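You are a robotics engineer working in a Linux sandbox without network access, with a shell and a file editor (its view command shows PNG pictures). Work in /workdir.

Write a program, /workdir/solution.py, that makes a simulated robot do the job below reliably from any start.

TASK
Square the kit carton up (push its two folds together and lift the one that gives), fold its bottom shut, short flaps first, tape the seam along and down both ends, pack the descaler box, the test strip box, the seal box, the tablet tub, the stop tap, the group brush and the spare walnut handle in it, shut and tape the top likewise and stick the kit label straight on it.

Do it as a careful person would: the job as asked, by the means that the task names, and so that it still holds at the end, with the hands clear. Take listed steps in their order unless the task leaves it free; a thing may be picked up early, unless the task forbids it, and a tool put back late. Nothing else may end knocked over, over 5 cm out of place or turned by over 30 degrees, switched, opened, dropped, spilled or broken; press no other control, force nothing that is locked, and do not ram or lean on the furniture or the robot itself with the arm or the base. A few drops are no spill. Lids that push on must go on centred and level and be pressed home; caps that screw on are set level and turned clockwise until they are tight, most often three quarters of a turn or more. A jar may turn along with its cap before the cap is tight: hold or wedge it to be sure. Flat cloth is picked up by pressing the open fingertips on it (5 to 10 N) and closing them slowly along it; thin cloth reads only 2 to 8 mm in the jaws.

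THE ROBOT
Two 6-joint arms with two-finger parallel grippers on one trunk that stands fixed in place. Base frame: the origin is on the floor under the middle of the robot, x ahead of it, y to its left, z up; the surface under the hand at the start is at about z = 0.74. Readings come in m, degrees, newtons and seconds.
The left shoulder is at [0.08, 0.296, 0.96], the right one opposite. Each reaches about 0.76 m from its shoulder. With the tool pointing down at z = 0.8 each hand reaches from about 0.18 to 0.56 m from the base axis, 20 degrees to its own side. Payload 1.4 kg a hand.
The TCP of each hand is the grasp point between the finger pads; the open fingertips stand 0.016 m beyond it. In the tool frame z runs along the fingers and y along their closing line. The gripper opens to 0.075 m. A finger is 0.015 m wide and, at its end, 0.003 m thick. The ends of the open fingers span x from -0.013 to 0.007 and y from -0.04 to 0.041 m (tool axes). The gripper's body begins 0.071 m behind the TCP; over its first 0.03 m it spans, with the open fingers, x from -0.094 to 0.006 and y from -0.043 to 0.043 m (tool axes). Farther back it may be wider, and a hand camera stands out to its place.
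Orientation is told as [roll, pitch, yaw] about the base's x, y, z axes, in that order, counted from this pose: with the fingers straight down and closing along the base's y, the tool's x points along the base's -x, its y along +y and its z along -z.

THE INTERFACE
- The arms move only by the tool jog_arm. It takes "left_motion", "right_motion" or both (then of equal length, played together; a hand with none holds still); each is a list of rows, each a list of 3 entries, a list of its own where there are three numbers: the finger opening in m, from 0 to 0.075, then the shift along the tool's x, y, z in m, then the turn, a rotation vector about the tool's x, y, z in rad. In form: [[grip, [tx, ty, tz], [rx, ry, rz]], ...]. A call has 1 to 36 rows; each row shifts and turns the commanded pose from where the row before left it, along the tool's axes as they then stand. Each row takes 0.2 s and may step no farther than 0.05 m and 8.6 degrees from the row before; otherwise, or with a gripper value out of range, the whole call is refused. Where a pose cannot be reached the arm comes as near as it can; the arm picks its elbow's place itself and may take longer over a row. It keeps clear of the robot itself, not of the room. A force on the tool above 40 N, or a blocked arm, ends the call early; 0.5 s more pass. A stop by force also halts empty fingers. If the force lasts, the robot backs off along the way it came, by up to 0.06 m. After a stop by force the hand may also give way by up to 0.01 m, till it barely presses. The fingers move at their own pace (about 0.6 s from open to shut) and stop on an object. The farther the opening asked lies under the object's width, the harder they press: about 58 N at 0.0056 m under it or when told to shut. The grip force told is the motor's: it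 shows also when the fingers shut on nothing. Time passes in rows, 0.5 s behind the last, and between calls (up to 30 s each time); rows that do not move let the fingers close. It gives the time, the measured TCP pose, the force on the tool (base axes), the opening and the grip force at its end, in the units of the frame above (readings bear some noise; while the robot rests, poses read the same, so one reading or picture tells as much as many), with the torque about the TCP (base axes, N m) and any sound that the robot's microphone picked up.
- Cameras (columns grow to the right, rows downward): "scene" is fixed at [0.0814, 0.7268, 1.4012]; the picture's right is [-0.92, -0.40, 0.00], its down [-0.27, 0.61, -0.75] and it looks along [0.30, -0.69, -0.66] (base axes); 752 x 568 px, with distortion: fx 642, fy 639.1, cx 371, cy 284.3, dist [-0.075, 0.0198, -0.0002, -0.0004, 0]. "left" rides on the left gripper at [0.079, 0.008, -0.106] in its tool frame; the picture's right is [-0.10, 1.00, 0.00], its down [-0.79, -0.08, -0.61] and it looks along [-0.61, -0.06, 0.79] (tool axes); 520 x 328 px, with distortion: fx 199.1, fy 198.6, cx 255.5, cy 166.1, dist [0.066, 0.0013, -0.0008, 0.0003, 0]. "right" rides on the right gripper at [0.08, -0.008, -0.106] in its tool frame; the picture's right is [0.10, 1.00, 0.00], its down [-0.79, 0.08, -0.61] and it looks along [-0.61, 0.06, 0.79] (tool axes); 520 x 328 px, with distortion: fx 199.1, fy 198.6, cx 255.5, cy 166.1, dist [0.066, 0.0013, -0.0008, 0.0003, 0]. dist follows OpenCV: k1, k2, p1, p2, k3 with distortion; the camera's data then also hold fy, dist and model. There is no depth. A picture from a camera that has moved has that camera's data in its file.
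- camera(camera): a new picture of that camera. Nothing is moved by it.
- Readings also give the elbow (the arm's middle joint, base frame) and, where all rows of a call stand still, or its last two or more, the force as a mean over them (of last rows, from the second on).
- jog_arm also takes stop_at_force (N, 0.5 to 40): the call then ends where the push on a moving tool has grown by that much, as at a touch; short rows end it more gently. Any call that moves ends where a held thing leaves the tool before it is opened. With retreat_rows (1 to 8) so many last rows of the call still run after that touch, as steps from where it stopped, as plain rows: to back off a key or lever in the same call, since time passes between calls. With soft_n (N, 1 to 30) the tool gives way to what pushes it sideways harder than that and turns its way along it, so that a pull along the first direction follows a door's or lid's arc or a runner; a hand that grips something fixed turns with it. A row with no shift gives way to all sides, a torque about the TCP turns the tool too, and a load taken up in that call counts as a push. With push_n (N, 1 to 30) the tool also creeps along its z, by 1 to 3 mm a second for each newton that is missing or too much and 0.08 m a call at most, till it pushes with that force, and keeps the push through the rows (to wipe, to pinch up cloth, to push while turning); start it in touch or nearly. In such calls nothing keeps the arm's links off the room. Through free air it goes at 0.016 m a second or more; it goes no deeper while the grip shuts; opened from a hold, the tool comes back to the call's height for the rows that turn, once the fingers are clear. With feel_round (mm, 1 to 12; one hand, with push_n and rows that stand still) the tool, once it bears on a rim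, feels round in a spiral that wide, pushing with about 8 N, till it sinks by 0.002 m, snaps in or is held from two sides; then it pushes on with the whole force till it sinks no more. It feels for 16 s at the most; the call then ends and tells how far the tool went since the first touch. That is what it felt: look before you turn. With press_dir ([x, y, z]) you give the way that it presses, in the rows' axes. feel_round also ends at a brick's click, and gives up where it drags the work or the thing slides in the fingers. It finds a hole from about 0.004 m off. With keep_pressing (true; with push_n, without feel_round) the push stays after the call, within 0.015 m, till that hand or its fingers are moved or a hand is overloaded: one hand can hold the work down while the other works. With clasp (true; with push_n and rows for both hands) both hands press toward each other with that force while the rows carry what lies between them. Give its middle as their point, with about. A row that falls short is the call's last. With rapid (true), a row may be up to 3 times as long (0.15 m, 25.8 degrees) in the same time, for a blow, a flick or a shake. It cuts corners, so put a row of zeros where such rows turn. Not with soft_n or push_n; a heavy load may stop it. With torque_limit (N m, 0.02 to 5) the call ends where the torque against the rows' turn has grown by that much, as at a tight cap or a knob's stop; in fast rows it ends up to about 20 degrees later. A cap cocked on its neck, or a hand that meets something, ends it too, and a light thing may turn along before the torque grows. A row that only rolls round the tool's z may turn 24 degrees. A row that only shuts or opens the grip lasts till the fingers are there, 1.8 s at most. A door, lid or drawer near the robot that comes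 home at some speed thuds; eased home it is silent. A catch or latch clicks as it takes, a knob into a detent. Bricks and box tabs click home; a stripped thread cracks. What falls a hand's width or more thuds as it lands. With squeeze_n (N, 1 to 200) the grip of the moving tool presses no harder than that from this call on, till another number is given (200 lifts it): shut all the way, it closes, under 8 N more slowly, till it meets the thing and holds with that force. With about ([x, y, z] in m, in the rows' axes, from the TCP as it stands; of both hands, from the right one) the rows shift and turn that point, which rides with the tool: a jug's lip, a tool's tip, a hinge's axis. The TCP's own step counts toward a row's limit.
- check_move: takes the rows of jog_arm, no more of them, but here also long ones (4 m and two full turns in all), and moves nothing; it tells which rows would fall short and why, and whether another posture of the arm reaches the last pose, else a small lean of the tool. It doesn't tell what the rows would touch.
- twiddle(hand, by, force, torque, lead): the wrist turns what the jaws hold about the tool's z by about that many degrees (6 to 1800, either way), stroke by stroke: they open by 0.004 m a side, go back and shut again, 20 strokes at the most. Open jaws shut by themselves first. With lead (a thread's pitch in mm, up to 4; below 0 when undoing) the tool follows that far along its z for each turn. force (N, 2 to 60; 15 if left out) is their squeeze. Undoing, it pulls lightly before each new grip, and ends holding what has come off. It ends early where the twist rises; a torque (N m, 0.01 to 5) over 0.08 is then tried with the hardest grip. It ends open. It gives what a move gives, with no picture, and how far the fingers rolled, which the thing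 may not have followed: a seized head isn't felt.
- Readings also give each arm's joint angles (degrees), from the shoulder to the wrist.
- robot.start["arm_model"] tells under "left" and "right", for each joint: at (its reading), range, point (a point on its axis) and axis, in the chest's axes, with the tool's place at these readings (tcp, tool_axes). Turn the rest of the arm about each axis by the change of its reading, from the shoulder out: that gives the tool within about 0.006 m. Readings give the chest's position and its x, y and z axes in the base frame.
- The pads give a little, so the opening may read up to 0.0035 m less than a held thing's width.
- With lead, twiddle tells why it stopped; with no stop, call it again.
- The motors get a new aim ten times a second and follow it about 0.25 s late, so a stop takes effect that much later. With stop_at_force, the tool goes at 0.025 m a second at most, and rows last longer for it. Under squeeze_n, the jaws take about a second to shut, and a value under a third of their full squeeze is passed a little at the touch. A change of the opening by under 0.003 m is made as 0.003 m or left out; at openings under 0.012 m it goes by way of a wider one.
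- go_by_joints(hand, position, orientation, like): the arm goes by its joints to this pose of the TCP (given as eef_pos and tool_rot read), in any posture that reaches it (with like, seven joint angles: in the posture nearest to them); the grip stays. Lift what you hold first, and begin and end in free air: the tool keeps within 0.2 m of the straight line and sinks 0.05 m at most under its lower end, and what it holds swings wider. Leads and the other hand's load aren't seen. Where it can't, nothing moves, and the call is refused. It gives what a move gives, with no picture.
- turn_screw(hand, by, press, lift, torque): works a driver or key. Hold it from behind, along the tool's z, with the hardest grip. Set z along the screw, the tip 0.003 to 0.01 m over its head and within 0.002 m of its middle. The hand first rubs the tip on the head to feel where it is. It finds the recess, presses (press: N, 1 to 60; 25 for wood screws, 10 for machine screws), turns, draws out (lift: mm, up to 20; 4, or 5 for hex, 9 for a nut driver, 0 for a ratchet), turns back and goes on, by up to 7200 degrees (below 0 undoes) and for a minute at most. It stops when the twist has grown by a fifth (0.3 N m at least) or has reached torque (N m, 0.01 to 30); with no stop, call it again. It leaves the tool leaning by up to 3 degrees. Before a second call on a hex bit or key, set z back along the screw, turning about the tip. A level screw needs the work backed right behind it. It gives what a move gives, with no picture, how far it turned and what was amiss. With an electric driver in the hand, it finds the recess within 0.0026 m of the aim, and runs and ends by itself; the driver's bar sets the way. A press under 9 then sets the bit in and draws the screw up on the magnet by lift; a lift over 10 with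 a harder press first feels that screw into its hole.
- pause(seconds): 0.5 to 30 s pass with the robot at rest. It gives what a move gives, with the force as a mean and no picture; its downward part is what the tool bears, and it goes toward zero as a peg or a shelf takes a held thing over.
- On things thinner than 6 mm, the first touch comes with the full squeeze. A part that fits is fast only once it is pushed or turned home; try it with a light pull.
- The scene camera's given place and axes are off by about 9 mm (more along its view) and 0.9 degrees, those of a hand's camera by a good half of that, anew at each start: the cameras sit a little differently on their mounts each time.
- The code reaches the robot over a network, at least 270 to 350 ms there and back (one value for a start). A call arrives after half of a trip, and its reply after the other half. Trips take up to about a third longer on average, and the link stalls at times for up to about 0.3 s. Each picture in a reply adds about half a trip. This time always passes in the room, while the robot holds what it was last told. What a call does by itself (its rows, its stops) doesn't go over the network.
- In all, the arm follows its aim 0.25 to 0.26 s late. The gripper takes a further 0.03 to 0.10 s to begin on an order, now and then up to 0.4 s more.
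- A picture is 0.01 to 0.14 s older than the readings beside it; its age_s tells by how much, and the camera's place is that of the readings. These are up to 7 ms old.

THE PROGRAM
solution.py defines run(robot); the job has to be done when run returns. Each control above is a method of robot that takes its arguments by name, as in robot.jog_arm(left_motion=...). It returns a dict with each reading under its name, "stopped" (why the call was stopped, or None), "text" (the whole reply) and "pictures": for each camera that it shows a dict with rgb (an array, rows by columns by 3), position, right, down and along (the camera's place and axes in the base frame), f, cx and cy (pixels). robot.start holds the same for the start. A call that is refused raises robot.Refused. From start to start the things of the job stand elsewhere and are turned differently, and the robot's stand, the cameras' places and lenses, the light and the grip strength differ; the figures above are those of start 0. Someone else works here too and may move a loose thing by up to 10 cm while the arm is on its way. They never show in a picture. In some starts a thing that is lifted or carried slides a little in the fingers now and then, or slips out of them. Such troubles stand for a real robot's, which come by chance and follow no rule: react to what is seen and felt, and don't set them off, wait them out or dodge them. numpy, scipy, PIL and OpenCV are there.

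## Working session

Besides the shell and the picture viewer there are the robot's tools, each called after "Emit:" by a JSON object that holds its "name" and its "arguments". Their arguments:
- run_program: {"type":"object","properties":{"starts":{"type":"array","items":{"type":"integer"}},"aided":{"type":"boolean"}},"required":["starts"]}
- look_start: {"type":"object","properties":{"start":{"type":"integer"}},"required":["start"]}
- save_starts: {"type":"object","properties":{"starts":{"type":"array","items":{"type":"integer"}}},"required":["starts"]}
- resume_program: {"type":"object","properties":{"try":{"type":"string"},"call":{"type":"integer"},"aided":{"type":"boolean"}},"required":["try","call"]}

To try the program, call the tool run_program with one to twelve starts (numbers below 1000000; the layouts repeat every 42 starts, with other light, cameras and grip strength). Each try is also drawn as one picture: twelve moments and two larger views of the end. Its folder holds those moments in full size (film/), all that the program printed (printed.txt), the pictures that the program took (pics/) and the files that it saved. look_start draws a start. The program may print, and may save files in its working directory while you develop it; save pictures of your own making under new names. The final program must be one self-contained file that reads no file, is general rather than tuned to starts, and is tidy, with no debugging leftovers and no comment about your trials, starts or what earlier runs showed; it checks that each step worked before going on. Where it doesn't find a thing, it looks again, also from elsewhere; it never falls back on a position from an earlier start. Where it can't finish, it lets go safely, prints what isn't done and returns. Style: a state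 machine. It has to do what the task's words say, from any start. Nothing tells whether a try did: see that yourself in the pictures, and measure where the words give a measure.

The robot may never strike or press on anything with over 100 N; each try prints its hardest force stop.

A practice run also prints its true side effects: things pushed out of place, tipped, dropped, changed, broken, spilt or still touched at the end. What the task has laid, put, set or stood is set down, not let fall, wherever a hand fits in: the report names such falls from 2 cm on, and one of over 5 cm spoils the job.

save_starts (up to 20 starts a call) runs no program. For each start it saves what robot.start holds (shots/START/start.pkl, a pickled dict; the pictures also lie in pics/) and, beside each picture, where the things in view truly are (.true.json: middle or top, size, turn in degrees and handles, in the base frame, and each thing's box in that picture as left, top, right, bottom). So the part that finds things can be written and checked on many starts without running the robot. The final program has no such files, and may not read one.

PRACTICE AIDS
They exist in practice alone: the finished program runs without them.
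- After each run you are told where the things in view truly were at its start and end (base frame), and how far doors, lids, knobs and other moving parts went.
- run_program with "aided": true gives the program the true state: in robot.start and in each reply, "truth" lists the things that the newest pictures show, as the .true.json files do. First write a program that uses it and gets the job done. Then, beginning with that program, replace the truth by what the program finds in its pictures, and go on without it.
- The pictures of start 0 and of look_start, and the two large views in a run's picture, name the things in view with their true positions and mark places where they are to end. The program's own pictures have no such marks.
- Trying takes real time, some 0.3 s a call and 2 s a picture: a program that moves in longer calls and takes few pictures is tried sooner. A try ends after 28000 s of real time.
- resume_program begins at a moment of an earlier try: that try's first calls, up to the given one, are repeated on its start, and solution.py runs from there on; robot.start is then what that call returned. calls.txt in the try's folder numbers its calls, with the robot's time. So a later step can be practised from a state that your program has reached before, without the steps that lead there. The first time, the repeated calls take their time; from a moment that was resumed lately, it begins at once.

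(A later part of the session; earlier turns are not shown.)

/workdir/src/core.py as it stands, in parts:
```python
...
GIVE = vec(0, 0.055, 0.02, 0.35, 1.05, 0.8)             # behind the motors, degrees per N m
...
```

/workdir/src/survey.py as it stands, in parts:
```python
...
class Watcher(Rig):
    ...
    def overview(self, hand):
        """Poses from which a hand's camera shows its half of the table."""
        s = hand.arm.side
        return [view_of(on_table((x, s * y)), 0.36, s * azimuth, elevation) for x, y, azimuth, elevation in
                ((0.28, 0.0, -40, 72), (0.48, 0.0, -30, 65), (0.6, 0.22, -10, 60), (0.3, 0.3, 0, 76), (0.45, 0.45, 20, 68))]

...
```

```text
truly, at the end (base frame, m): kit carton middle [0.605, -0.087, 0.876], turned -20.0 degrees; descaler box middle [0.293, 0.468, 0.757], turned -120.0 degrees; kit carton inside top [0.635, -0.005, 0.921], turned -20.0 degrees; seal box middle [0.247, 0.381, 0.753], turned 59.0 degrees; tablet tub middle [0.246, 0.292, 0.76], turned -153.0 degrees; stop tap middle [0.505, 0.498, 0.758], turned 92.0 degrees; group brush middle [0.51, 0.377, 0.75], turned -91.0 degrees; spare walnut handle middle [0.565, 0.463, 0.754], turned 89.0 degrees; kit label middle [0.545, -0.25, 0.815], turned -90.0 degrees; blue tape gun middle [0.341, -0.448, 0.769], turned 2.0 degrees; label feeder middle [0.571, -0.25, 0.777], turned -90.0 degrees
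truly, parts that move: kit carton front bottom flap turns from 90 (shut) to 0 (open) degrees: 0 at the start, -0.5 to 90.3 on the way, 90.2 at the end; kit carton left bottom flap turns from 90 (shut) to 0 (open) degrees: 0 at the start, -1 to 155.3 on the way, 91.8 at the end; kit carton left wall turns from 90 (shut) to 0 (open) degrees: 2 at the start, 2 to 135 on the way, 88.3 at the end; kit carton back bottom flap turns from 90 (shut) to 0 (open) degrees: 0 at the start, -1.5 to 90.3 on the way, 90.2 at the end; kit carton back wall turns from 90 (shut) to 0 (open) degrees: 178 at the start, 45 to 178 on the way, 91.7 at the end; kit carton left top flap turns from 90 (shut) to 0 (open) degrees: 0 at the start, 0 to 2.8 on the way, 0.9 at the end; kit carton back top flap turns from 90 (shut) to 0 (open) degrees: 0 at the start, -0.9 to 4.2 on the way, -0.3 at the end; kit carton front top flap turns from 90 (shut) to 0 (open) degrees: 0 at the start, 0 to 2.2 on the way, 1.2 at the end

start 10: the program ran to its end; ended at 2064 s after 1188 calls; force stops 1, the hardest at 40 N; side effects: none; picture: runs/085_start10/film.png
truly, at the start (base frame, m): kit carton middle [0.365, -0.075, 0.742], turned -90.0 degrees; descaler box middle [0.286, 0.128, 0.757], turned -73.0 degrees; kit carton inside top [0.32, -0.075, 0.828], turned -90.0 degrees; test strip box middle [0.384, 0.324, 0.751], turned -111.0 degrees; seal box middle [0.394, 0.112, 0.753], turned -74.0 degrees; tablet tub middle [0.258, 0.234, 0.759], turned 27.0 degrees; stop tap middle [0.452, 0.189, 0.758], turned -128.0 degrees; group brush middle [0.57, 0.19, 0.755], turned -146.0 degrees; spare walnut handle middle [0.588, -0.19, 0.754], turned 13.0 degrees; kit label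 middle [0.595, -0.3, 0.815], turned -90.0 degrees; kit carton back wall middle [0.365, -0.245, 0.752], turned to 178.0 degrees (shut 90.0, open 0.0); kit carton back bottom flap middle [0.271, -0.245, 0.752], turned to 0.0 degrees (shut 90.0, open 0.0); kit carton back top flap middle [0.459, -0.245, 0.752], turned to 0.0 degrees (shut 90.0, open 0.0); kit carton left wall middle [0.365, -0.04, 0.749], turned to 2.0 degrees (shut 90.0, open 0.0); kit carton front bottom flap middle [0.271, -0.075, 0.742], turned to 0.0 degrees (shut 90.0, open 0.0); kit carton front top flap middle [0.459, -0.075, 0.742], turned to 0.0 degrees (shut 90.0, open 0.0)
truly, at the end (base frame, m): kit carton middle [0.497, 0.036, 0.792], turned -47.0 degrees; kit label middle [0.595, -0.3, 0.815], turned -90.0 degrees; kit carton back top flap middle [0.402, -0.054, 0.843], turned to 90.3 degrees (shut 90.0, open 0.0); kit carton right top flap middle [0.487, -0.082, 0.839], turned to 90.0 degrees (shut 90.0, open 0.0); kit carton back wall middle [0.371, -0.083, 0.792], turned to 90.6 degrees (shut 90.0, open 0.0); kit carton left top flap middle [0.381, 0.034, 0.839], turned to 90.1 degrees (shut 90.0, open 0.0); kit carton front top flap middle [0.465, 0.006, 0.843], turned to 90.3 degrees (shut 90.0, open 0.0); kit carton right wall middle [0.517, -0.113, 0.792], turned to 89.4 degrees (shut 90.0, open 0.0); kit carton left wall middle [0.351, 0.065, 0.792], turned to 89.4 degrees (shut 90.0, open 0.0); label feeder middle [0.621, -0.3, 0.777], turned -90.0 degrees; blue tape gun middle [0.471, -0.532, 0.769], turned 39.0 degrees
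truly, parts that move: kit carton back wall turns from 90 (shut) to 0 (open) degrees: 178 at the start, 45 to 178 on the way, 90.6 at the end; kit carton back bottom flap turns from 90 (shut) to 0 (open) degrees: 0 at the start, -2.6 to 90.3 on the way, 90.1 at the end; kit carton back top flap turns from 90 (shut) to 0 (open) degrees: 0 at the start, 0 to 90.3 on the way, 90.3 at the end; kit carton left wall turns from 90 (shut) to 0 (open) degrees: 2 at the start, 2 to 135 on the way, 89.4 at the end; kit carton front bottom flap turns from 90 (shut) to 0 (open) degrees: 0 at the start, -0.6 to 90.3 on the way, 90.2 at the end; kit carton front top flap turns from 90 (shut) to 0 (open) degrees: 0 at the start, -1.5 to 90.3 on the way, 90.3 at the end; kit carton left bottom flap turns from 90 (shut) to 0 (open) degrees: 0 at the start, 0 to 156 on the way, 89.8 at the end; kit carton left top flap turns from 90 (shut) to 0 (open) degrees: 0 at the start, -0.1 to 154.8 on the way, 90.1 at the end

start 11: the program ran to its end; ended at 1940 s after 1116 calls; force stops 1, the hardest at 40 N; side effects: wk carton back bottom is still touched; picture: runs/085_start11/film.png
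truly, at the start (base frame, m): kit carton middle [0.436, 0.006, 0.742], turned -87.0 degrees; descaler box middle [0.503, 0.423, 0.757], turned -65.0 degrees; kit carton inside top [0.392, 0.004, 0.828], turned -87.0 degrees; test strip box middle [0.337, 0.411, 0.751], turned 146.0 degrees; seal box middle [0.448, 0.212, 0.753], turned 89.0 degrees; tablet tub middle [0.592, 0.332, 0.759], turned 93.0 degrees; stop tap middle [0.398, 0.339, 0.758], turned 13.0 degrees; group brush middle [0.573, 0.218, 0.755], turned -112.0 degrees; spare walnut handle middle [0.666, 0.128, 0.754], turned -124.0 degrees; kit label middle [0.695, -0.2, 0.815], turned -90.0 degrees; kit carton front bottom flap middle [0.343, 0.001, 0.742], turned to 0.0 degrees (shut 90.0, open 0.0); kit carton left bottom flap middle [0.345, 0.037, 0.749], turned to 0.0 degrees (shut 90.0, open 0.0); kit carton back bottom flap middle [0.352, -0.168, 0.752], turned to 0.0 degrees (shut 90.0, open 0.0); kit carton left wall middle [0.435, 0.042, 0.749], turned to 2.0 degrees (shut 90.0, open 0.0); kit carton back wall middle [0.446, -0.163, 0.752], turned to 178.0 degrees (shut 90.0, open 0.0); kit carton left top flap middle [0.524, 0.046, 0.749], turned to 0.0 degrees (shut 90.0, open 0.0)
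truly, at the end (base frame, m): descaler box middle [0.336, 0.561, 0.757], turned 0.0 degrees; test strip box middle [0.305, 0.47, 0.751], turned -90.0 degrees; seal box middle [0.518, 0.561, 0.753], turned 179.0 degrees; tablet tub middle [0.592, 0.332, 0.759], turned 93.0 degrees; stop tap middle [0.366, 0.483, 0.758], turned -90.0 degrees; group brush middle [0.43, 0.514, 0.755], turned -90.0 degrees; spare walnut handle middle [0.513, 0.474, 0.754], turned 122.0 degrees; kit label middle [0.695, -0.2, 0.815], turned -90.0 degrees; blue tape gun middle [0.491, -0.395, 0.769], turned 3.0 degrees; kit carton right top flap middle [0.315, -0.122, 0.847], turned to -0.2 degrees (shut 90.0, open 0.0); kit carton left top flap middle [0.315, 0.121, 0.847], turned to 1.4 degrees (shut 90.0, open 0.0); kit carton right wall middle [0.231, -0.122, 0.816], turned to 88.5 degrees (shut 90.0, open 0.0); kit carton left wall middle [0.231, 0.122, 0.816], turned to 88.5 degrees (shut 90.0, open 0.0); kit carton back top flap middle [0.289, -0.002, 0.929], turned to 1.1 degrees (shut 90.0, open 0.0); kit carton back wall middle [0.201, -0.002, 0.897], turned to 91.5 degrees (shut 90.0, open 0.0)
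truly, parts that move: kit carton front bottom flap turns from 90 (shut) to 0 (open) degrees: 0 at the start, -0.1 to 90.3 on the way, 90 at the end; kit carton left bottom flap turns from 90 (shut) to 0 (open) degrees: 0 at the start, -0.5 to 153.2 on the way, 89.8 at the end; kit carton back bottom flap turns from 90 (shut) to 0 (open) degrees: 0 at the start, -2.1 to 90.3 on the way, 90 at the end; kit carton left wall turns from 90 (shut) to 0 (open) degrees: 2 at the start, 2 to 135 on the way, 88.5 at the end; kit carton back wall turns from 90 (shut) to 0 (open) degrees: 178 at the start, 45 to 178 on the way, 91.5 at the end; kit carton left top flap turns from 90 (shut) to 0 (open) degrees: 0 at the start, -1.2 to 3 on the way, 1.4 at the end; kit carton back top flap turns from 90 (shut) to 0 (open) degrees: 0 at the start, -0.2 to 12.2 on the way, 1.1 at the end; kit carton front top flap turns from 90 (shut) to 0 (open) degrees: 0 at the start, -3.1 to 0.8 on the way, 0.8 at the end

start 12: the program ran to its end; ended at 1035 s after 623 calls; force stops 0; side effects: none; picture: runs/085_start12/film.png
truly, at the start (base frame, m): kit carton middle [0.396, -0.022, 0.742], turned -107.0 degrees; descaler box middle [0.326, 0.357, 0.757], turned -108.0 degrees; kit carton inside top [0.353, -0.01, 0.828], turned -107.0 degrees; test strip box middle [0.483, 0.44, 0.751], turned -32.0 degrees; seal box middle [0.479, 0.211, 0.753], turned 119.0 degrees; tablet tub middle [0.304, 0.221, 0.759], turned -74.0 degrees; stop tap middle [0.404, 0.302, 0.758], turned 112.0 degrees; group brush middle [0.601, 0.252, 0.755], turned 7.0 degrees; spare walnut handle middle [0.606, 0.096, 0.754], turned -90.0 degrees; kit label middle [0.596, -0.195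, 0.815], turned -75.0 degrees; kit carton front bottom flap middle [0.306, 0.005, 0.742], turned to 0.0 degrees (shut 90.0, open 0.0); kit carton left bottom flap middle [0.32, 0.037, 0.749], turned to 0.0 degrees (shut 90.0, open 0.0); kit carton back bottom flap middle [0.257, -0.158, 0.752], turned to 0.0 degrees (shut 90.0, open 0.0); kit carton left wall middle [0.406, 0.011, 0.749], turned to 2.0 degrees (shut 90.0, open 0.0); kit carton back wall middle [0.347, -0.185, 0.752], turned to 178.0 degrees (shut 90.0, open 0.0); kit carton front top flap middle [0.485, -0.049, 0.742], turned to 0.0 degrees (shut 90.0, open 0.0)
truly, at the end (base frame, m): kit carton inside top [0.354, -0.003, 0.833], turned -101.0 degrees; test strip box middle [0.483, 0.44, 0.751], turned -32.0 degrees; seal box middle [0.228, 0.467, 0.753], turned -89.0 degrees; tablet tub middle [0.379, 0.573, 0.76], turned 107.0 degrees; group brush middle [0.601, 0.252, 0.755], turned 7.0 degrees; spare walnut handle middle [0.331, 0.499, 0.754], turned -3.0 degrees; kit label middle [0.596, -0.195, 0.815], turned -75.0 degrees; blue tape gun middle [0.472, -0.372, 0.769], turned 9.0 degrees; kit carton right bottom flap middle [0.271, -0.193, 0.742], turned to 0.0 degrees (shut 90.0, open 0.0); kit carton right wall middle [0.359, -0.21, 0.742], turned to 2.0 degrees (shut 90.0, open 0.0); kit carton back bottom flap middle [0.274, -0.158, 0.75], turned to 0.0 degrees (shut 90.0, open 0.0); kit carton back wall middle [0.366, -0.176, 0.75], turned to 178.0 degrees (shut 90.0, open 0.0); kit carton right top flap middle [0.448, -0.227, 0.742], turned to -0.0 degrees (shut 90.0, open 0.0); kit carton back top flap middle [0.458, -0.194, 0.75], turned to 0.4 degrees (shut 90.0, open 0.0)
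truly, parts that move: kit carton front bottom flap turns from 90 (shut) to 0 (open) degrees: 0 at the start, 0 to 0 on the way, 0 at the end; kit carton left bottom flap turns from 90 (shut) to 0 (open) degrees: 0 at the start, 0 to 0 on the way, 0 at the end; kit carton back bottom flap turns from 90 (shut) to 0 (open) degrees: 0 at the start, 0 to 0 on the way, 0 at the end; kit carton left wall turns from 90 (shut) to 0 (open) degrees: 2 at the start, 2 to 2.1 on the way, 2 at the end; kit carton back wall turns from 90 (shut) to 0 (open) degrees: 178 at the start, 177.9 to 178 on the way, 178 at the end; kit carton front top flap turns from 90 (shut) to 0 (open) degrees: 0 at the start, 0 to 0 on the way, 0 at the end; kit carton back top flap turns from 90 (shut) to 0 (open) degrees: 0 at the start, 0 to 0.4 on the way, 0.4 at the end; kit carton left top flap turns from 90 (shut) to 0 (open) degrees: 0 at the start, 0 to 0 on the way, 0 at the end

start 13: the program ran to its end; ended at 488 s after 305 calls; force stops 0; side effects: none; picture: runs/085_start13/film.png
truly, at the start (base frame, m): kit carton middle [0.422, 0.036, 0.742], turned -62.0 degrees; descaler box middle [0.396, 0.368, 0.757], turned -9.0 degrees; kit carton inside top [0.382, 0.015, 0.828], turned -62.0 degrees; test strip box middle [0.532, 0.25, 0.751], turned -52.0 degrees; seal box middle [0.706, 0.136, 0.753], turned -108.0 degrees; tablet tub middle [0.51, 0.342, 0.759], turned 111.0 degrees; stop tap middle [0.625, 0.201, 0.758], turned 75.0 degrees; group brush middle [0.651, 0.389, 0.755], turned 176.0 degrees; spare walnut handle middle [0.69, 0.025, 0.754], turned -35.0 degrees; kit label middle [0.753, -0.19, 0.815], turned -86.0 degrees; kit carton front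 bottom flap middle [0.339, -0.008, 0.742], turned to 0.0 degrees (shut 90.0, open 0.0); kit carton left bottom flap middle [0.326, 0.025, 0.749], turned to 0.0 degrees (shut 90.0, open 0.0); kit carton back bottom flap middle [0.418, -0.158, 0.752], turned to 0.0 degrees (shut 90.0, open 0.0); kit carton left wall middle [0.405, 0.067, 0.749], turned to 2.0 degrees (shut 90.0, open 0.0); kit carton back wall middle [0.501, -0.114, 0.752], turned to 178.0 degrees (shut 90.0, open 0.0); kit carton front top flap middle [0.504, 0.08, 0.742], turned to 0.0 degrees (shut 90.0, open 0.0)
truly, at the end (base frame, m): kit carton middle [0.422, 0.036, 0.742], turned -62.0 degrees; descaler box middle [0.347, 0.547, 0.757], turned 0.0 degrees; kit carton inside top [0.382, 0.015, 0.828], turned -62.0 degrees; test strip box middle [0.425, 0.486, 0.751], turned 31.0 degrees; seal box middle [0.748, 0.1, 0.753], turned -133.0 degrees; tablet tub middle [0.318, 0.468, 0.76], turned -69.0 degrees; stop tap middle [0.444, 0.562, 0.758], turned -180.0 degrees; group brush middle [0.651, 0.389, 0.755], turned 176.0 degrees; spare walnut handle middle [0.52, 0.491, 0.754], turned 60.0 degrees; kit label middle [0.753, -0.19, 0.815], turned -86.0 degrees; blue tape gun middle [0.518, -0.422, 0.769], turned -5.0 degrees; kit carton right bottom flap middle [0.438, -0.188, 0.745], turned to -0.0 degrees (shut 90.0, open 0.0); kit carton back bottom flap middle [0.418, -0.158, 0.752], turned to 0.0 degrees (shut 90.0, open 0.0); kit carton left wall middle [0.405, 0.067, 0.749], turned to 2.0 degrees (shut 90.0, open 0.0); kit carton left top flap middle [0.485, 0.109, 0.749], turned to 0.0 degrees (shut 90.0, open 0.0)
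truly, parts that move: kit carton front bottom flap turns from 90 (shut) to 0 (open) degrees: 0 at the start, 0 to 0 on the way, 0 at the end; kit carton left bottom flap turns from 90 (shut) to 0 (open) degrees: 0 at the start, 0 to 0 on the way, 0 at the end; kit carton back bottom flap turns from 90 (shut) to 0 (open) degrees: 0 at the start, 0 to 0 on the way, 0 at the end; kit carton left wall turns from 90 (shut) to 0 (open) degrees: 2 at the start, 2 to 2 on the way, 2 at the end; kit carton back wall turns from 90 (shut) to 0 (open) degrees: 178 at the start, 178 to 178 on the way, 178 at the end; kit carton front top flap turns from 90 (shut) to 0 (open) degrees: 0 at the start, 0 to 0 on the way, 0 at the end; kit carton left top flap turns from 90 (shut) to 0 (open) degrees: 0 at the start, 0 to 0 on the way, 0 at the end; kit carton back top flap turns from 90 (shut) to 0 (open) degrees: 0 at the start, 0 to 0 on the way, 0 at the end

start 16: the program ran to its end; ended at 1110 s after 695 calls; force stops 3, the hardest at 63 N; side effects: none; picture: runs/085_start16/film.png
truly, at the start (base frame, m): kit carton middle [0.32, -0.033, 0.742], turned -81.0 degrees; descaler box middle [0.196, 0.182, 0.757], turned -59.0 degrees; kit carton inside top [0.276, -0.04, 0.828], turned -81.0 degrees; test strip box middle [0.4, 0.315, 0.751], turned -125.0 degrees; seal box middle [0.437, 0.196, 0.753], turned 153.0 degrees; tablet tub middle [0.522, 0.134, 0.759], turned -180.0 degrees; stop tap middle [0.305, 0.17, 0.758], turned 11.0 degrees; group brush middle [0.286, 0.337, 0.755], turned 151.0 degrees; spare walnut handle middle [0.532, -0.053, 0.754], turned -130.0 degrees; kit label middle [0.531, -0.234, 0.815], turned -91.0 degrees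; kit carton left bottom flap middle [0.226, -0.013, 0.749], turned to 0.0 degrees (shut 90.0, open 0.0); kit carton front bottom flap middle [0.228, -0.048, 0.742], turned to 0.0 degrees (shut 90.0, open 0.0); kit carton left wall middle [0.315, 0.002, 0.749], turned to 2.0 degrees (shut 90.0, open 0.0); kit carton left top flap middle [0.403, 0.016, 0.749], turned to 0.0 degrees (shut 90.0, open 0.0); kit carton back bottom flap middle [0.255, -0.216, 0.752], turned to 0.0 degrees (shut 90.0, open 0.0); kit carton back wall middle [0.348, -0.201, 0.752], turned to 178.0 degrees (shut 90.0, open 0.0)
truly, at the end (base frame, m): descaler box middle [0.518, 0.466, 0.757], turned -90.0 degrees; kit carton inside top [0.407, 0.136, 0.829], turned -95.0 degrees; test strip box middle [0.216, 0.422, 0.751], turned 120.0 degrees; seal box middle [0.306, 0.441, 0.753], turned 180.0 degrees; tablet tub middle [0.512, 0.365, 0.76], turned 2.0 degrees; stop tap middle [0.246, 0.35, 0.758], turned 30.0 degrees; group brush middle [0.227, 0.498, 0.755], turned -180.0 degrees; spare walnut handle middle [0.605, 0.439, 0.754], turned 54.0 degrees; kit label middle [0.531, -0.234, 0.815], turned -91.0 degrees; blue tape gun middle [0.32, -0.39, 0.769], turned -4.0 degrees; kit carton left bottom flap middle [0.364, 0.175, 0.748], turned to 0.4 degrees (shut 90.0, open 0.0); kit carton front bottom flap middle [0.357, 0.14, 0.742], turned to -0.0 degrees (shut 90.0, open 0.0); kit carton left wall middle [0.454, 0.167, 0.749], turned to 2.0 degrees (shut 90.0, open 0.0); label feeder middle [0.557, -0.235, 0.777], turned -91.0 degrees; kit carton right bottom flap middle [0.344, -0.064, 0.745], turned to -0.1 degrees (shut 90.0, open 0.0); kit carton left top flap middle [0.544,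 0.16, 0.749], turned to 0.0 degrees (shut 90.0, open 0.0)
truly, parts that move: kit carton left bottom flap turns from 90 (shut) to 0 (open) degrees: 0 at the start, 0 to 0.5 on the way, 0.4 at the end; kit carton front bottom flap turns from 90 (shut) to 0 (open) degrees: 0 at the start, 0 to 0.1 on the way, -0 at the end; kit carton left wall turns from 90 (shut) to 0 (open) degrees: 2 at the start, 2 to 2 on the way, 2 at the end; kit carton left top flap turns from 90 (shut) to 0 (open) degrees: 0 at the start, 0 to 0 on the way, 0 at the end; kit carton back bottom flap turns from 90 (shut) to 0 (open) degrees: 0 at the start, 0 to 0.5 on the way, 0.4 at the end; kit carton back wall turns from 90 (shut) to 0 (open) degrees: 178 at the start, 178 to 178 on the way, 178 at the end; kit carton right bottom flap turns from 90 (shut) to 0 (open) degrees: -0 at the start, -0.1 to -0 on the way, -0.1 at the end; kit carton right top flap turns from 90 (shut) to 0 (open) degrees: -0 at the start, -0 to 0.1 on the way, 0.1 at the end

start 44: the program ran to its end; ended at 1762 s after 980 calls; force stops 0; side effects: none; picture: runs/085_start44/film.png
truly, at the start (base frame, m): kit carton middle [0.34, -0.031, 0.742], turned -90.0 degrees; descaler box middle [0.311, 0.195, 0.757], turned 155.0 degrees; kit carton inside top [0.295, -0.031, 0.828], turned -90.0 degrees; test strip box middle [0.421, 0.201, 0.751], turned 107.0 degrees; seal box middle [0.432, 0.316, 0.753], turned 41.0 degrees; tablet tub middle [0.289, 0.373, 0.759], turned 86.0 degrees; stop tap middle [0.501, 0.217, 0.758], turned -58.0 degrees; group brush middle [0.625, 0.282, 0.755], turned 149.0 degrees; spare walnut handle middle [0.651, 0.053, 0.754], turned 77.0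 degrees; kit label middle [0.664, -0.272, 0.815], turned -71.0 degrees; kit carton front bottom flap middle [0.246, -0.032, 0.742], turned to 0.0 degrees (shut 90.0, open 0.0); kit carton left bottom flap middle [0.25, 0.003, 0.749], turned to 0.0 degrees (shut 90.0, open 0.0); kit carton back bottom flap middle [0.247, -0.202, 0.752], turned to 0.0 degrees (shut 90.0, open 0.0); kit carton left wall middle [0.34, 0.004, 0.749], turned to 2.0 degrees (shut 90.0, open 0.0); kit carton back wall middle [0.341, -0.201, 0.752], turned to 178.0 degrees (shut 90.0, open 0.0); kit carton front top flap middle [0.434, -0.03, 0.742], turned to 0.0 degrees (shut 90.0, open 0.0)
truly, at the end (base frame, m): kit carton middle [0.56, 0.021, 0.792], turned -43.0 degrees; tablet tub middle [0.468, -0.068, 0.801], turned -144.0 degrees; kit label middle [0.664, -0.272, 0.815], turned -71.0 degrees; kit carton back top flap middle [0.465, -0.086, 0.873], turned to 45.6 degrees (shut 90.0, open 0.0); kit carton left top flap middle [0.445, 0.01, 0.841], turned to 87.9 degrees (shut 90.0, open 0.0); kit carton front top flap middle [0.539, -0.002, 0.873], turned to 46.5 degrees (shut 90.0, open 0.0); kit carton left wall middle [0.413, 0.039, 0.792], turned to 89.0 degrees (shut 90.0, open 0.0); kit carton back wall middle [0.444, -0.108, 0.792], turned to 91.0 degrees (shut 90.0, open 0.0); kit carton right top flap middle [0.559, -0.098, 0.841], turned to 87.8 degrees (shut 90.0, open 0.0); kit carton right wall middle [0.591, -0.127, 0.792], turned to 89.0 degrees (shut 90.0, open 0.0); kit carton right bottom flap middle [0.559, -0.098, 0.745], turned to 89.7 degrees (shut 90.0, open 0.0); label feeder middle [0.688, -0.264, 0.777], turned -71.0 degrees; blue tape gun middle [0.493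, -0.573, 0.769], turned 48.0 degrees
truly, parts that move: kit carton front bottom flap turns from 90 (shut) to 0 (open) degrees: 0 at the start, -0.1 to 90.3 on the way, 90.1 at the end; kit carton left bottom flap turns from 90 (shut) to 0 (open) degrees: 0 at the start, -0.2 to 154.3 on the way, 89.7 at the end; kit carton back bottom flap turns from 90 (shut) to 0 (open) degrees: 0 at the start, -2.1 to 90.3 on the way, 90.1 at the end; kit carton left wall turns from 90 (shut) to 0 (open) degrees: 2 at the start, 2 to 135 on the way, 89 at the end; kit carton back wall turns from 90 (shut) to 0 (open) degrees: 178 at the start, 45 to 178 on the way, 91 at the end; kit carton front top flap turns from 90 (shut) to 0 (open) degrees: 0 at the start, -1.3 to 90.3 on the way, 46.5 at the end; kit carton back top flap turns from 90 (shut) to 0 (open) degrees: 0 at the start, 0 to 90.3 on the way, 45.6 at the end; kit carton left top flap turns from 90 (shut) to 0 (open) degrees: 0 at the start, -0.8 to 153.7 on the way, 87.9 at the end

start 45: the program ran to its end; ended at 2630 s after 1517 calls; force stops 0; side effects: none; picture: runs/085_start45/film.png
truly, at the start (base frame, m): kit carton middle [0.34, -0.158, 0.742], turned -80.0 degrees; descaler box middle [0.374, 0.074, 0.757], turned 102.0 degrees; kit carton inside top [0.296, -0.166, 0.828], turned -80.0 degrees; test strip box middle [0.248, 0.134, 0.751], turned -142.0 degrees; seal box middle [0.554, 0.106, 0.753], turned 170.0 degrees; tablet tub middle [0.377, 0.232, 0.759], turned -21.0 degrees; stop tap middle [0.501, 0.2, 0.758], turned 17.0 degrees; group brush middle [0.582, -0.017, 0.755], turned 146.0 degrees; spare walnut handle middle [0.541, -0.151, 0.754], turned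 -87.0 degrees; kit label middle [0.566, -0.343, 0.815], turned -116.0 degrees; kit carton back wall middle [0.369, -0.326, 0.752], turned to 178.0 degrees (shut 90.0, open 0.0); kit carton front bottom flap middle [0.248, -0.174, 0.742], turned to 0.0 degrees (shut 90.0, open 0.0); kit carton left wall middle [0.334, -0.124, 0.749], turned to 2.0 degrees (shut 90.0, open 0.0); kit carton back bottom flap middle [0.276, -0.341, 0.752], turned to 0.0 degrees (shut 90.0, open 0.0); kit carton left bottom flap middle [0.245, -0.139, 0.749], turned to 0.0 degrees (shut 90.0, open 0.0); kit carton front top flap middle [0.433, -0.142, 0.742], turned to 0.0 degrees (shut 90.0, open 0.0)
truly, at the end (base frame, m): kit carton middle [0.546, 0.032, 0.792], turned -43.0 degrees; kit label middle [0.566, -0.343, 0.815], turned -115.0 degrees; kit carton back top flap middle [0.462, -0.067, 0.843], turned to 90.2 degrees (shut 90.0, open 0.0); kit carton back wall middle [0.432, -0.099, 0.792], turned to 92.2 degrees (shut 90.0, open 0.0); kit carton left top flap middle [0.433, 0.021, 0.839], turned to 90.0 degrees (shut 90.0, open 0.0); kit carton left wall middle [0.4, 0.05, 0.792], turned to 87.9 degrees (shut 90.0, open 0.0); kit carton right top flap middle [0.546, -0.088, 0.839], turned to 90.0 degrees (shut 90.0, open 0.0); kit carton front top flap middle [0.517, 0.0, 0.843], turned to 90.3 degrees (shut 90.0, open 0.0); kit carton right wall middle [0.578, -0.117, 0.792], turned to 87.9 degrees (shut 90.0, open 0.0); label feeder middle [0.589, -0.355, 0.777], turned -115.0 degrees; blue tape gun middle [0.433, -0.55, 0.769], turned 21.0 degrees
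truly, parts that move: kit carton back wall turns from 90 (shut) to 0 (open) degrees: 178 at the start, 45 to 178 on the way, 92.2 at the end; kit carton front bottom flap turns from 90 (shut) to 0 (open) degrees: 0 at the start, -0.8 to 90.3 on the way, 90.2 at the end; kit carton left wall turns from 90 (shut) to 0 (open) degrees: 2 at the start, 2 to 135 on the way, 87.9 at the end; kit carton back bottom flap turns from 90 (shut) to 0 (open) degrees: 0 at the start, -1.5 to 90.3 on the way, 90.2 at the end; kit carton left bottom flap turns from 90 (shut) to 0 (open) degrees: 0 at the start, -0.2 to 156.6 on the way, 89.7 at the end; kit carton front top flap turns from 90 (shut) to 0 (open) degrees: 0 at the start, -3.1 to 90.3 on the way, 90.3 at the end; kit carton back top flap turns from 90 (shut) to 0 (open) degrees: 0 at the start, 0 to 90.3 on the way, 90.2 at the end; kit carton left top flap turns from 90 (shut) to 0 (open) degrees: 0 at the start, -0.3 to 154.7 on the way, 90 at the end

start 48: the program ran to its end; ended at 797 s after 539 calls; force stops 0; side effects: none; picture: runs/085_start48/film.png
truly, at the start (base frame, m): kit carton middle [0.465, 0.025, 0.742], turned -90.0 degrees; descaler box middle [0.628, 0.293, 0.757], turned -19.0 degrees; kit carton inside top [0.42, 0.025, 0.828], turned -90.0 degrees; test strip box middle [0.329, 0.345, 0.751], turned -60.0 degrees; seal box middle [0.475, 0.264, 0.753], turned 76.0 degrees; tablet tub middle [0.507, 0.365, 0.759], turned 149.0 degrees; stop tap middle [0.431, 0.173, 0.758], turned -6.0 degrees; group brush middle [0.683, 0.19, 0.755], turned 168.0 degrees; spare walnut handle middle [0.71, -0.046, 0.754], turned -17.0 degrees; kit label middle [0.695, -0.2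, 0.815], turned -90.0 degrees; kit carton back bottom flap middle [0.371, -0.145, 0.752], turned to 0.0 degrees (shut 90.0, open 0.0); kit carton front bottom flap middle [0.371, 0.025, 0.742], turned to 0.0 degrees (shut 90.0, open 0.0); kit carton left bottom flap middle [0.375, 0.06, 0.749], turned to 0.0 degrees (shut 90.0, open 0.0); kit carton back wall middle [0.465, -0.145, 0.752], turned to 178.0 degrees (shut 90.0, open 0.0); kit carton left wall middle [0.465, 0.06, 0.749], turned to 2.0 degrees (shut 90.0, open 0.0); kit carton back top flap middle [0.559, -0.145, 0.752], turned to 0.0 degrees (shut 90.0, open 0.0)
truly, at the end (base frame, m): descaler box middle [0.628, 0.293, 0.757], turned -19.0 degrees; kit carton inside top [0.428, 0.021, 0.829], turned -90.0 degrees; seal box middle [0.323, 0.441, 0.753], turned 180.0 degrees; stop tap middle [0.427, 0.453, 0.758], turned 29.0 degrees; group brush middle [0.683, 0.19, 0.755], turned 168.0 degrees; spare walnut handle middle [0.711, -0.045, 0.754], turned 1.0 degrees; kit label middle [0.695, -0.2, 0.815], turned -90.0 degrees; blue tape gun middle [0.488, -0.396, 0.769], turned 2.0 degrees; kit carton right bottom flap middle [0.381, -0.183, 0.745], turned to 0.0 degrees (shut 90.0, open 0.0); kit carton back bottom flap middle [0.378, -0.148, 0.752], turned to 0.0 degrees (shut 90.0, open 0.0); kit carton back wall middle [0.472, -0.149, 0.752], turned to 178.0 degrees (shut 90.0, open 0.0); kit carton left bottom flap middle [0.383, 0.057, 0.749], turned to 0.0 degrees (shut 90.0, open 0.0)
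truly, parts that move: kit carton back bottom flap turns from 90 (shut) to 0 (open) degrees: 0 at the start, 0 to 0 on the way, 0 at the end; kit carton front bottom flap turns from 90 (shut) to 0 (open) degrees: 0 at the start, 0 to 0 on the way, 0 at the end; kit carton left bottom flap turns from 90 (shut) to 0 (open) degrees: 0 at the start, 0 to 0 on the way, 0 at the end; kit carton back wall turns from 90 (shut) to 0 (open) degrees: 178 at the start, 178 to 178 on the way, 178 at the end; kit carton left wall turns from 90 (shut) to 0 (open) degrees: 2 at the start, 2 to 2 on the way, 2 at the end; kit carton back top flap turns from 90 (shut) to 0 (open) degrees: 0 at the start, 0 to 0.5 on the way, 0.4 at the end; kit carton left top flap turns from 90 (shut) to 0 (open) degrees: 0 at the start, 0 to 0 on the way, 0 at the end; kit carton front top flap turns from 90 (shut) to 0 (open) degrees: 0 at the start, 0 to 0 on the way, 0 at the end
```

```bash
cd /workdir
cat > ov.sh <<'E'
#!/bin/bash
# ov.sh RUN START...: states and troubles in short
r=$1;shift
for s in "$@"; do echo -n "[$s] "; grep -E "^==|Trouble|Error|to do|GIVE" /workdir/runs/${r}_start$s/log.txt | sed -E 's/the move was stopped: stopped in row [0-9]+//; s/_flaps//; s/the force on the tool passed its limit at//; s/\(the readings.*//; s/; the commanded.*//' | awk '/^==/{if($4==l){n++}else{if(n>1)printf "x%d",n; printf " %s:%s",$2,$4;n=1};l=$4;next}{if(n>1)printf "x%d",n;n=0;l="";sub(/Trouble in [a-z_]*: */,"");printf " <%s>",substr($0,1,48)}END{print ""}' | sed -E 's/ 0:survey//' | cut -c1-${W:-900}; done
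E
chmod +x ov.sh; ./ov.sh 085 12 13 16 48 4
```

```text
[12]  101:clear 191:place_flatx2 213:loosen 251:square 266:place_flatx2 290:loosen 328:square 343:place_flatx2 370:loosen 410:place_flat 418:loosen 458:place_flat 466:loosen 506:square 514:place_flat 520:loosen 558:square 573:place_flatx2 <GIVE UP> 597:give_up 599:return_gunx2 621:withdraw <to do ['square the carton', 'fold and tape the b>
[13]  101:clear <no way to move the seal box> 233:recover 241:clear <no way to move the seal box> 241:recover 249:clear <no way to move the seal box> 249:recover 257:clear <no way to move the seal box> 257:recover 265:clear <no way to move the seal box> 265:recover 273:clear <no way to move the seal box> 273:recover <GIVE UP> 281:give_up 283:return_gunx2 303:withdraw <to do ['square the carton', 'fold and tape the b>
[16]  101:clear <(left hand): the held thing left the tool> 215:recover 236:clear 294:place_flatx2 321:loosen 345:square 357:place_flatx2 378:loosen 404:square <(right hand):  63 N > 409:recover 419:place_flatx2 440:loosen 474:square <(right hand):  42 N > 481:recover 491:place_flatx2 511:loosen 537:square <(right hand):  40 N > 542:recover 552:place_flatx2 575:loosen 610:place_flatx2 630:loosen <GIVE UP> 666:give_up 668:return_gunx2 693:withdraw <to do ['square the carton', 'fold and tape the b>
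[48]  101:clear <(right hand): the arm was blocked> 191:recover 200:clear <the spare walnut handle could not be picked up> 272:recover 280:clear <the spare walnut handle could not be picked up> 352:recover 360:clear <the spare walnut handle could not be picked up> 433:recover 441:clear <(right hand): the arm was blocked> 485:recover 493:clear <(right hand): the arm was blocked> 505:recover <GIVE UP> 513:give_up 515:return_gunx2 537:withdraw <to do ['square the carton', 'fold and tape the b>
[4]  101:clear 210:place_flatx3 247:loosen 273:square 287:place_flat 293:stand_up 301:place_flat 307:fold_short 330:crease_short 349:bend_long 386:press_long 413:take_gun 426:tape_seam 493:lay_gun 502:check_tape 514:take_gun 525:tape_seam <the roller has slipped off the top> 544:recover 570:check_tape 596:take_gunx8 <GIVE UP> 722:give_up 724:return_gunx2 744:withdraw <to do ['fold and tape the bottom', 'pack the ite>
```

```bash
cd /workdir && ls && wc -l src/*.py
```

```text
__pycache__
camlib.py
crop.py
d.sh
dry.py
dry_more.py
ed.py
exp
kin.py
l.sh
lay.py
lg.sh
lib.py
mk.sh
old
ov.sh
pics
recs.py
runs
shots
solution.py
src
start0
tmp
tools_montage.py
tr.py
tr2.py
v.sh
   166 src/camera.py
   182 src/carry.py
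   241 src/core.py
   177 src/dev.py
     6 src/devtail.py
   345 src/fold.py
   338 src/job.py
    98 src/label.py
   219 src/motion.py
    73 src/pack.py
   109 src/plan.py
   160 src/survey.py
   180 src/tape.py
   381 src/things.py
  2675 total
```

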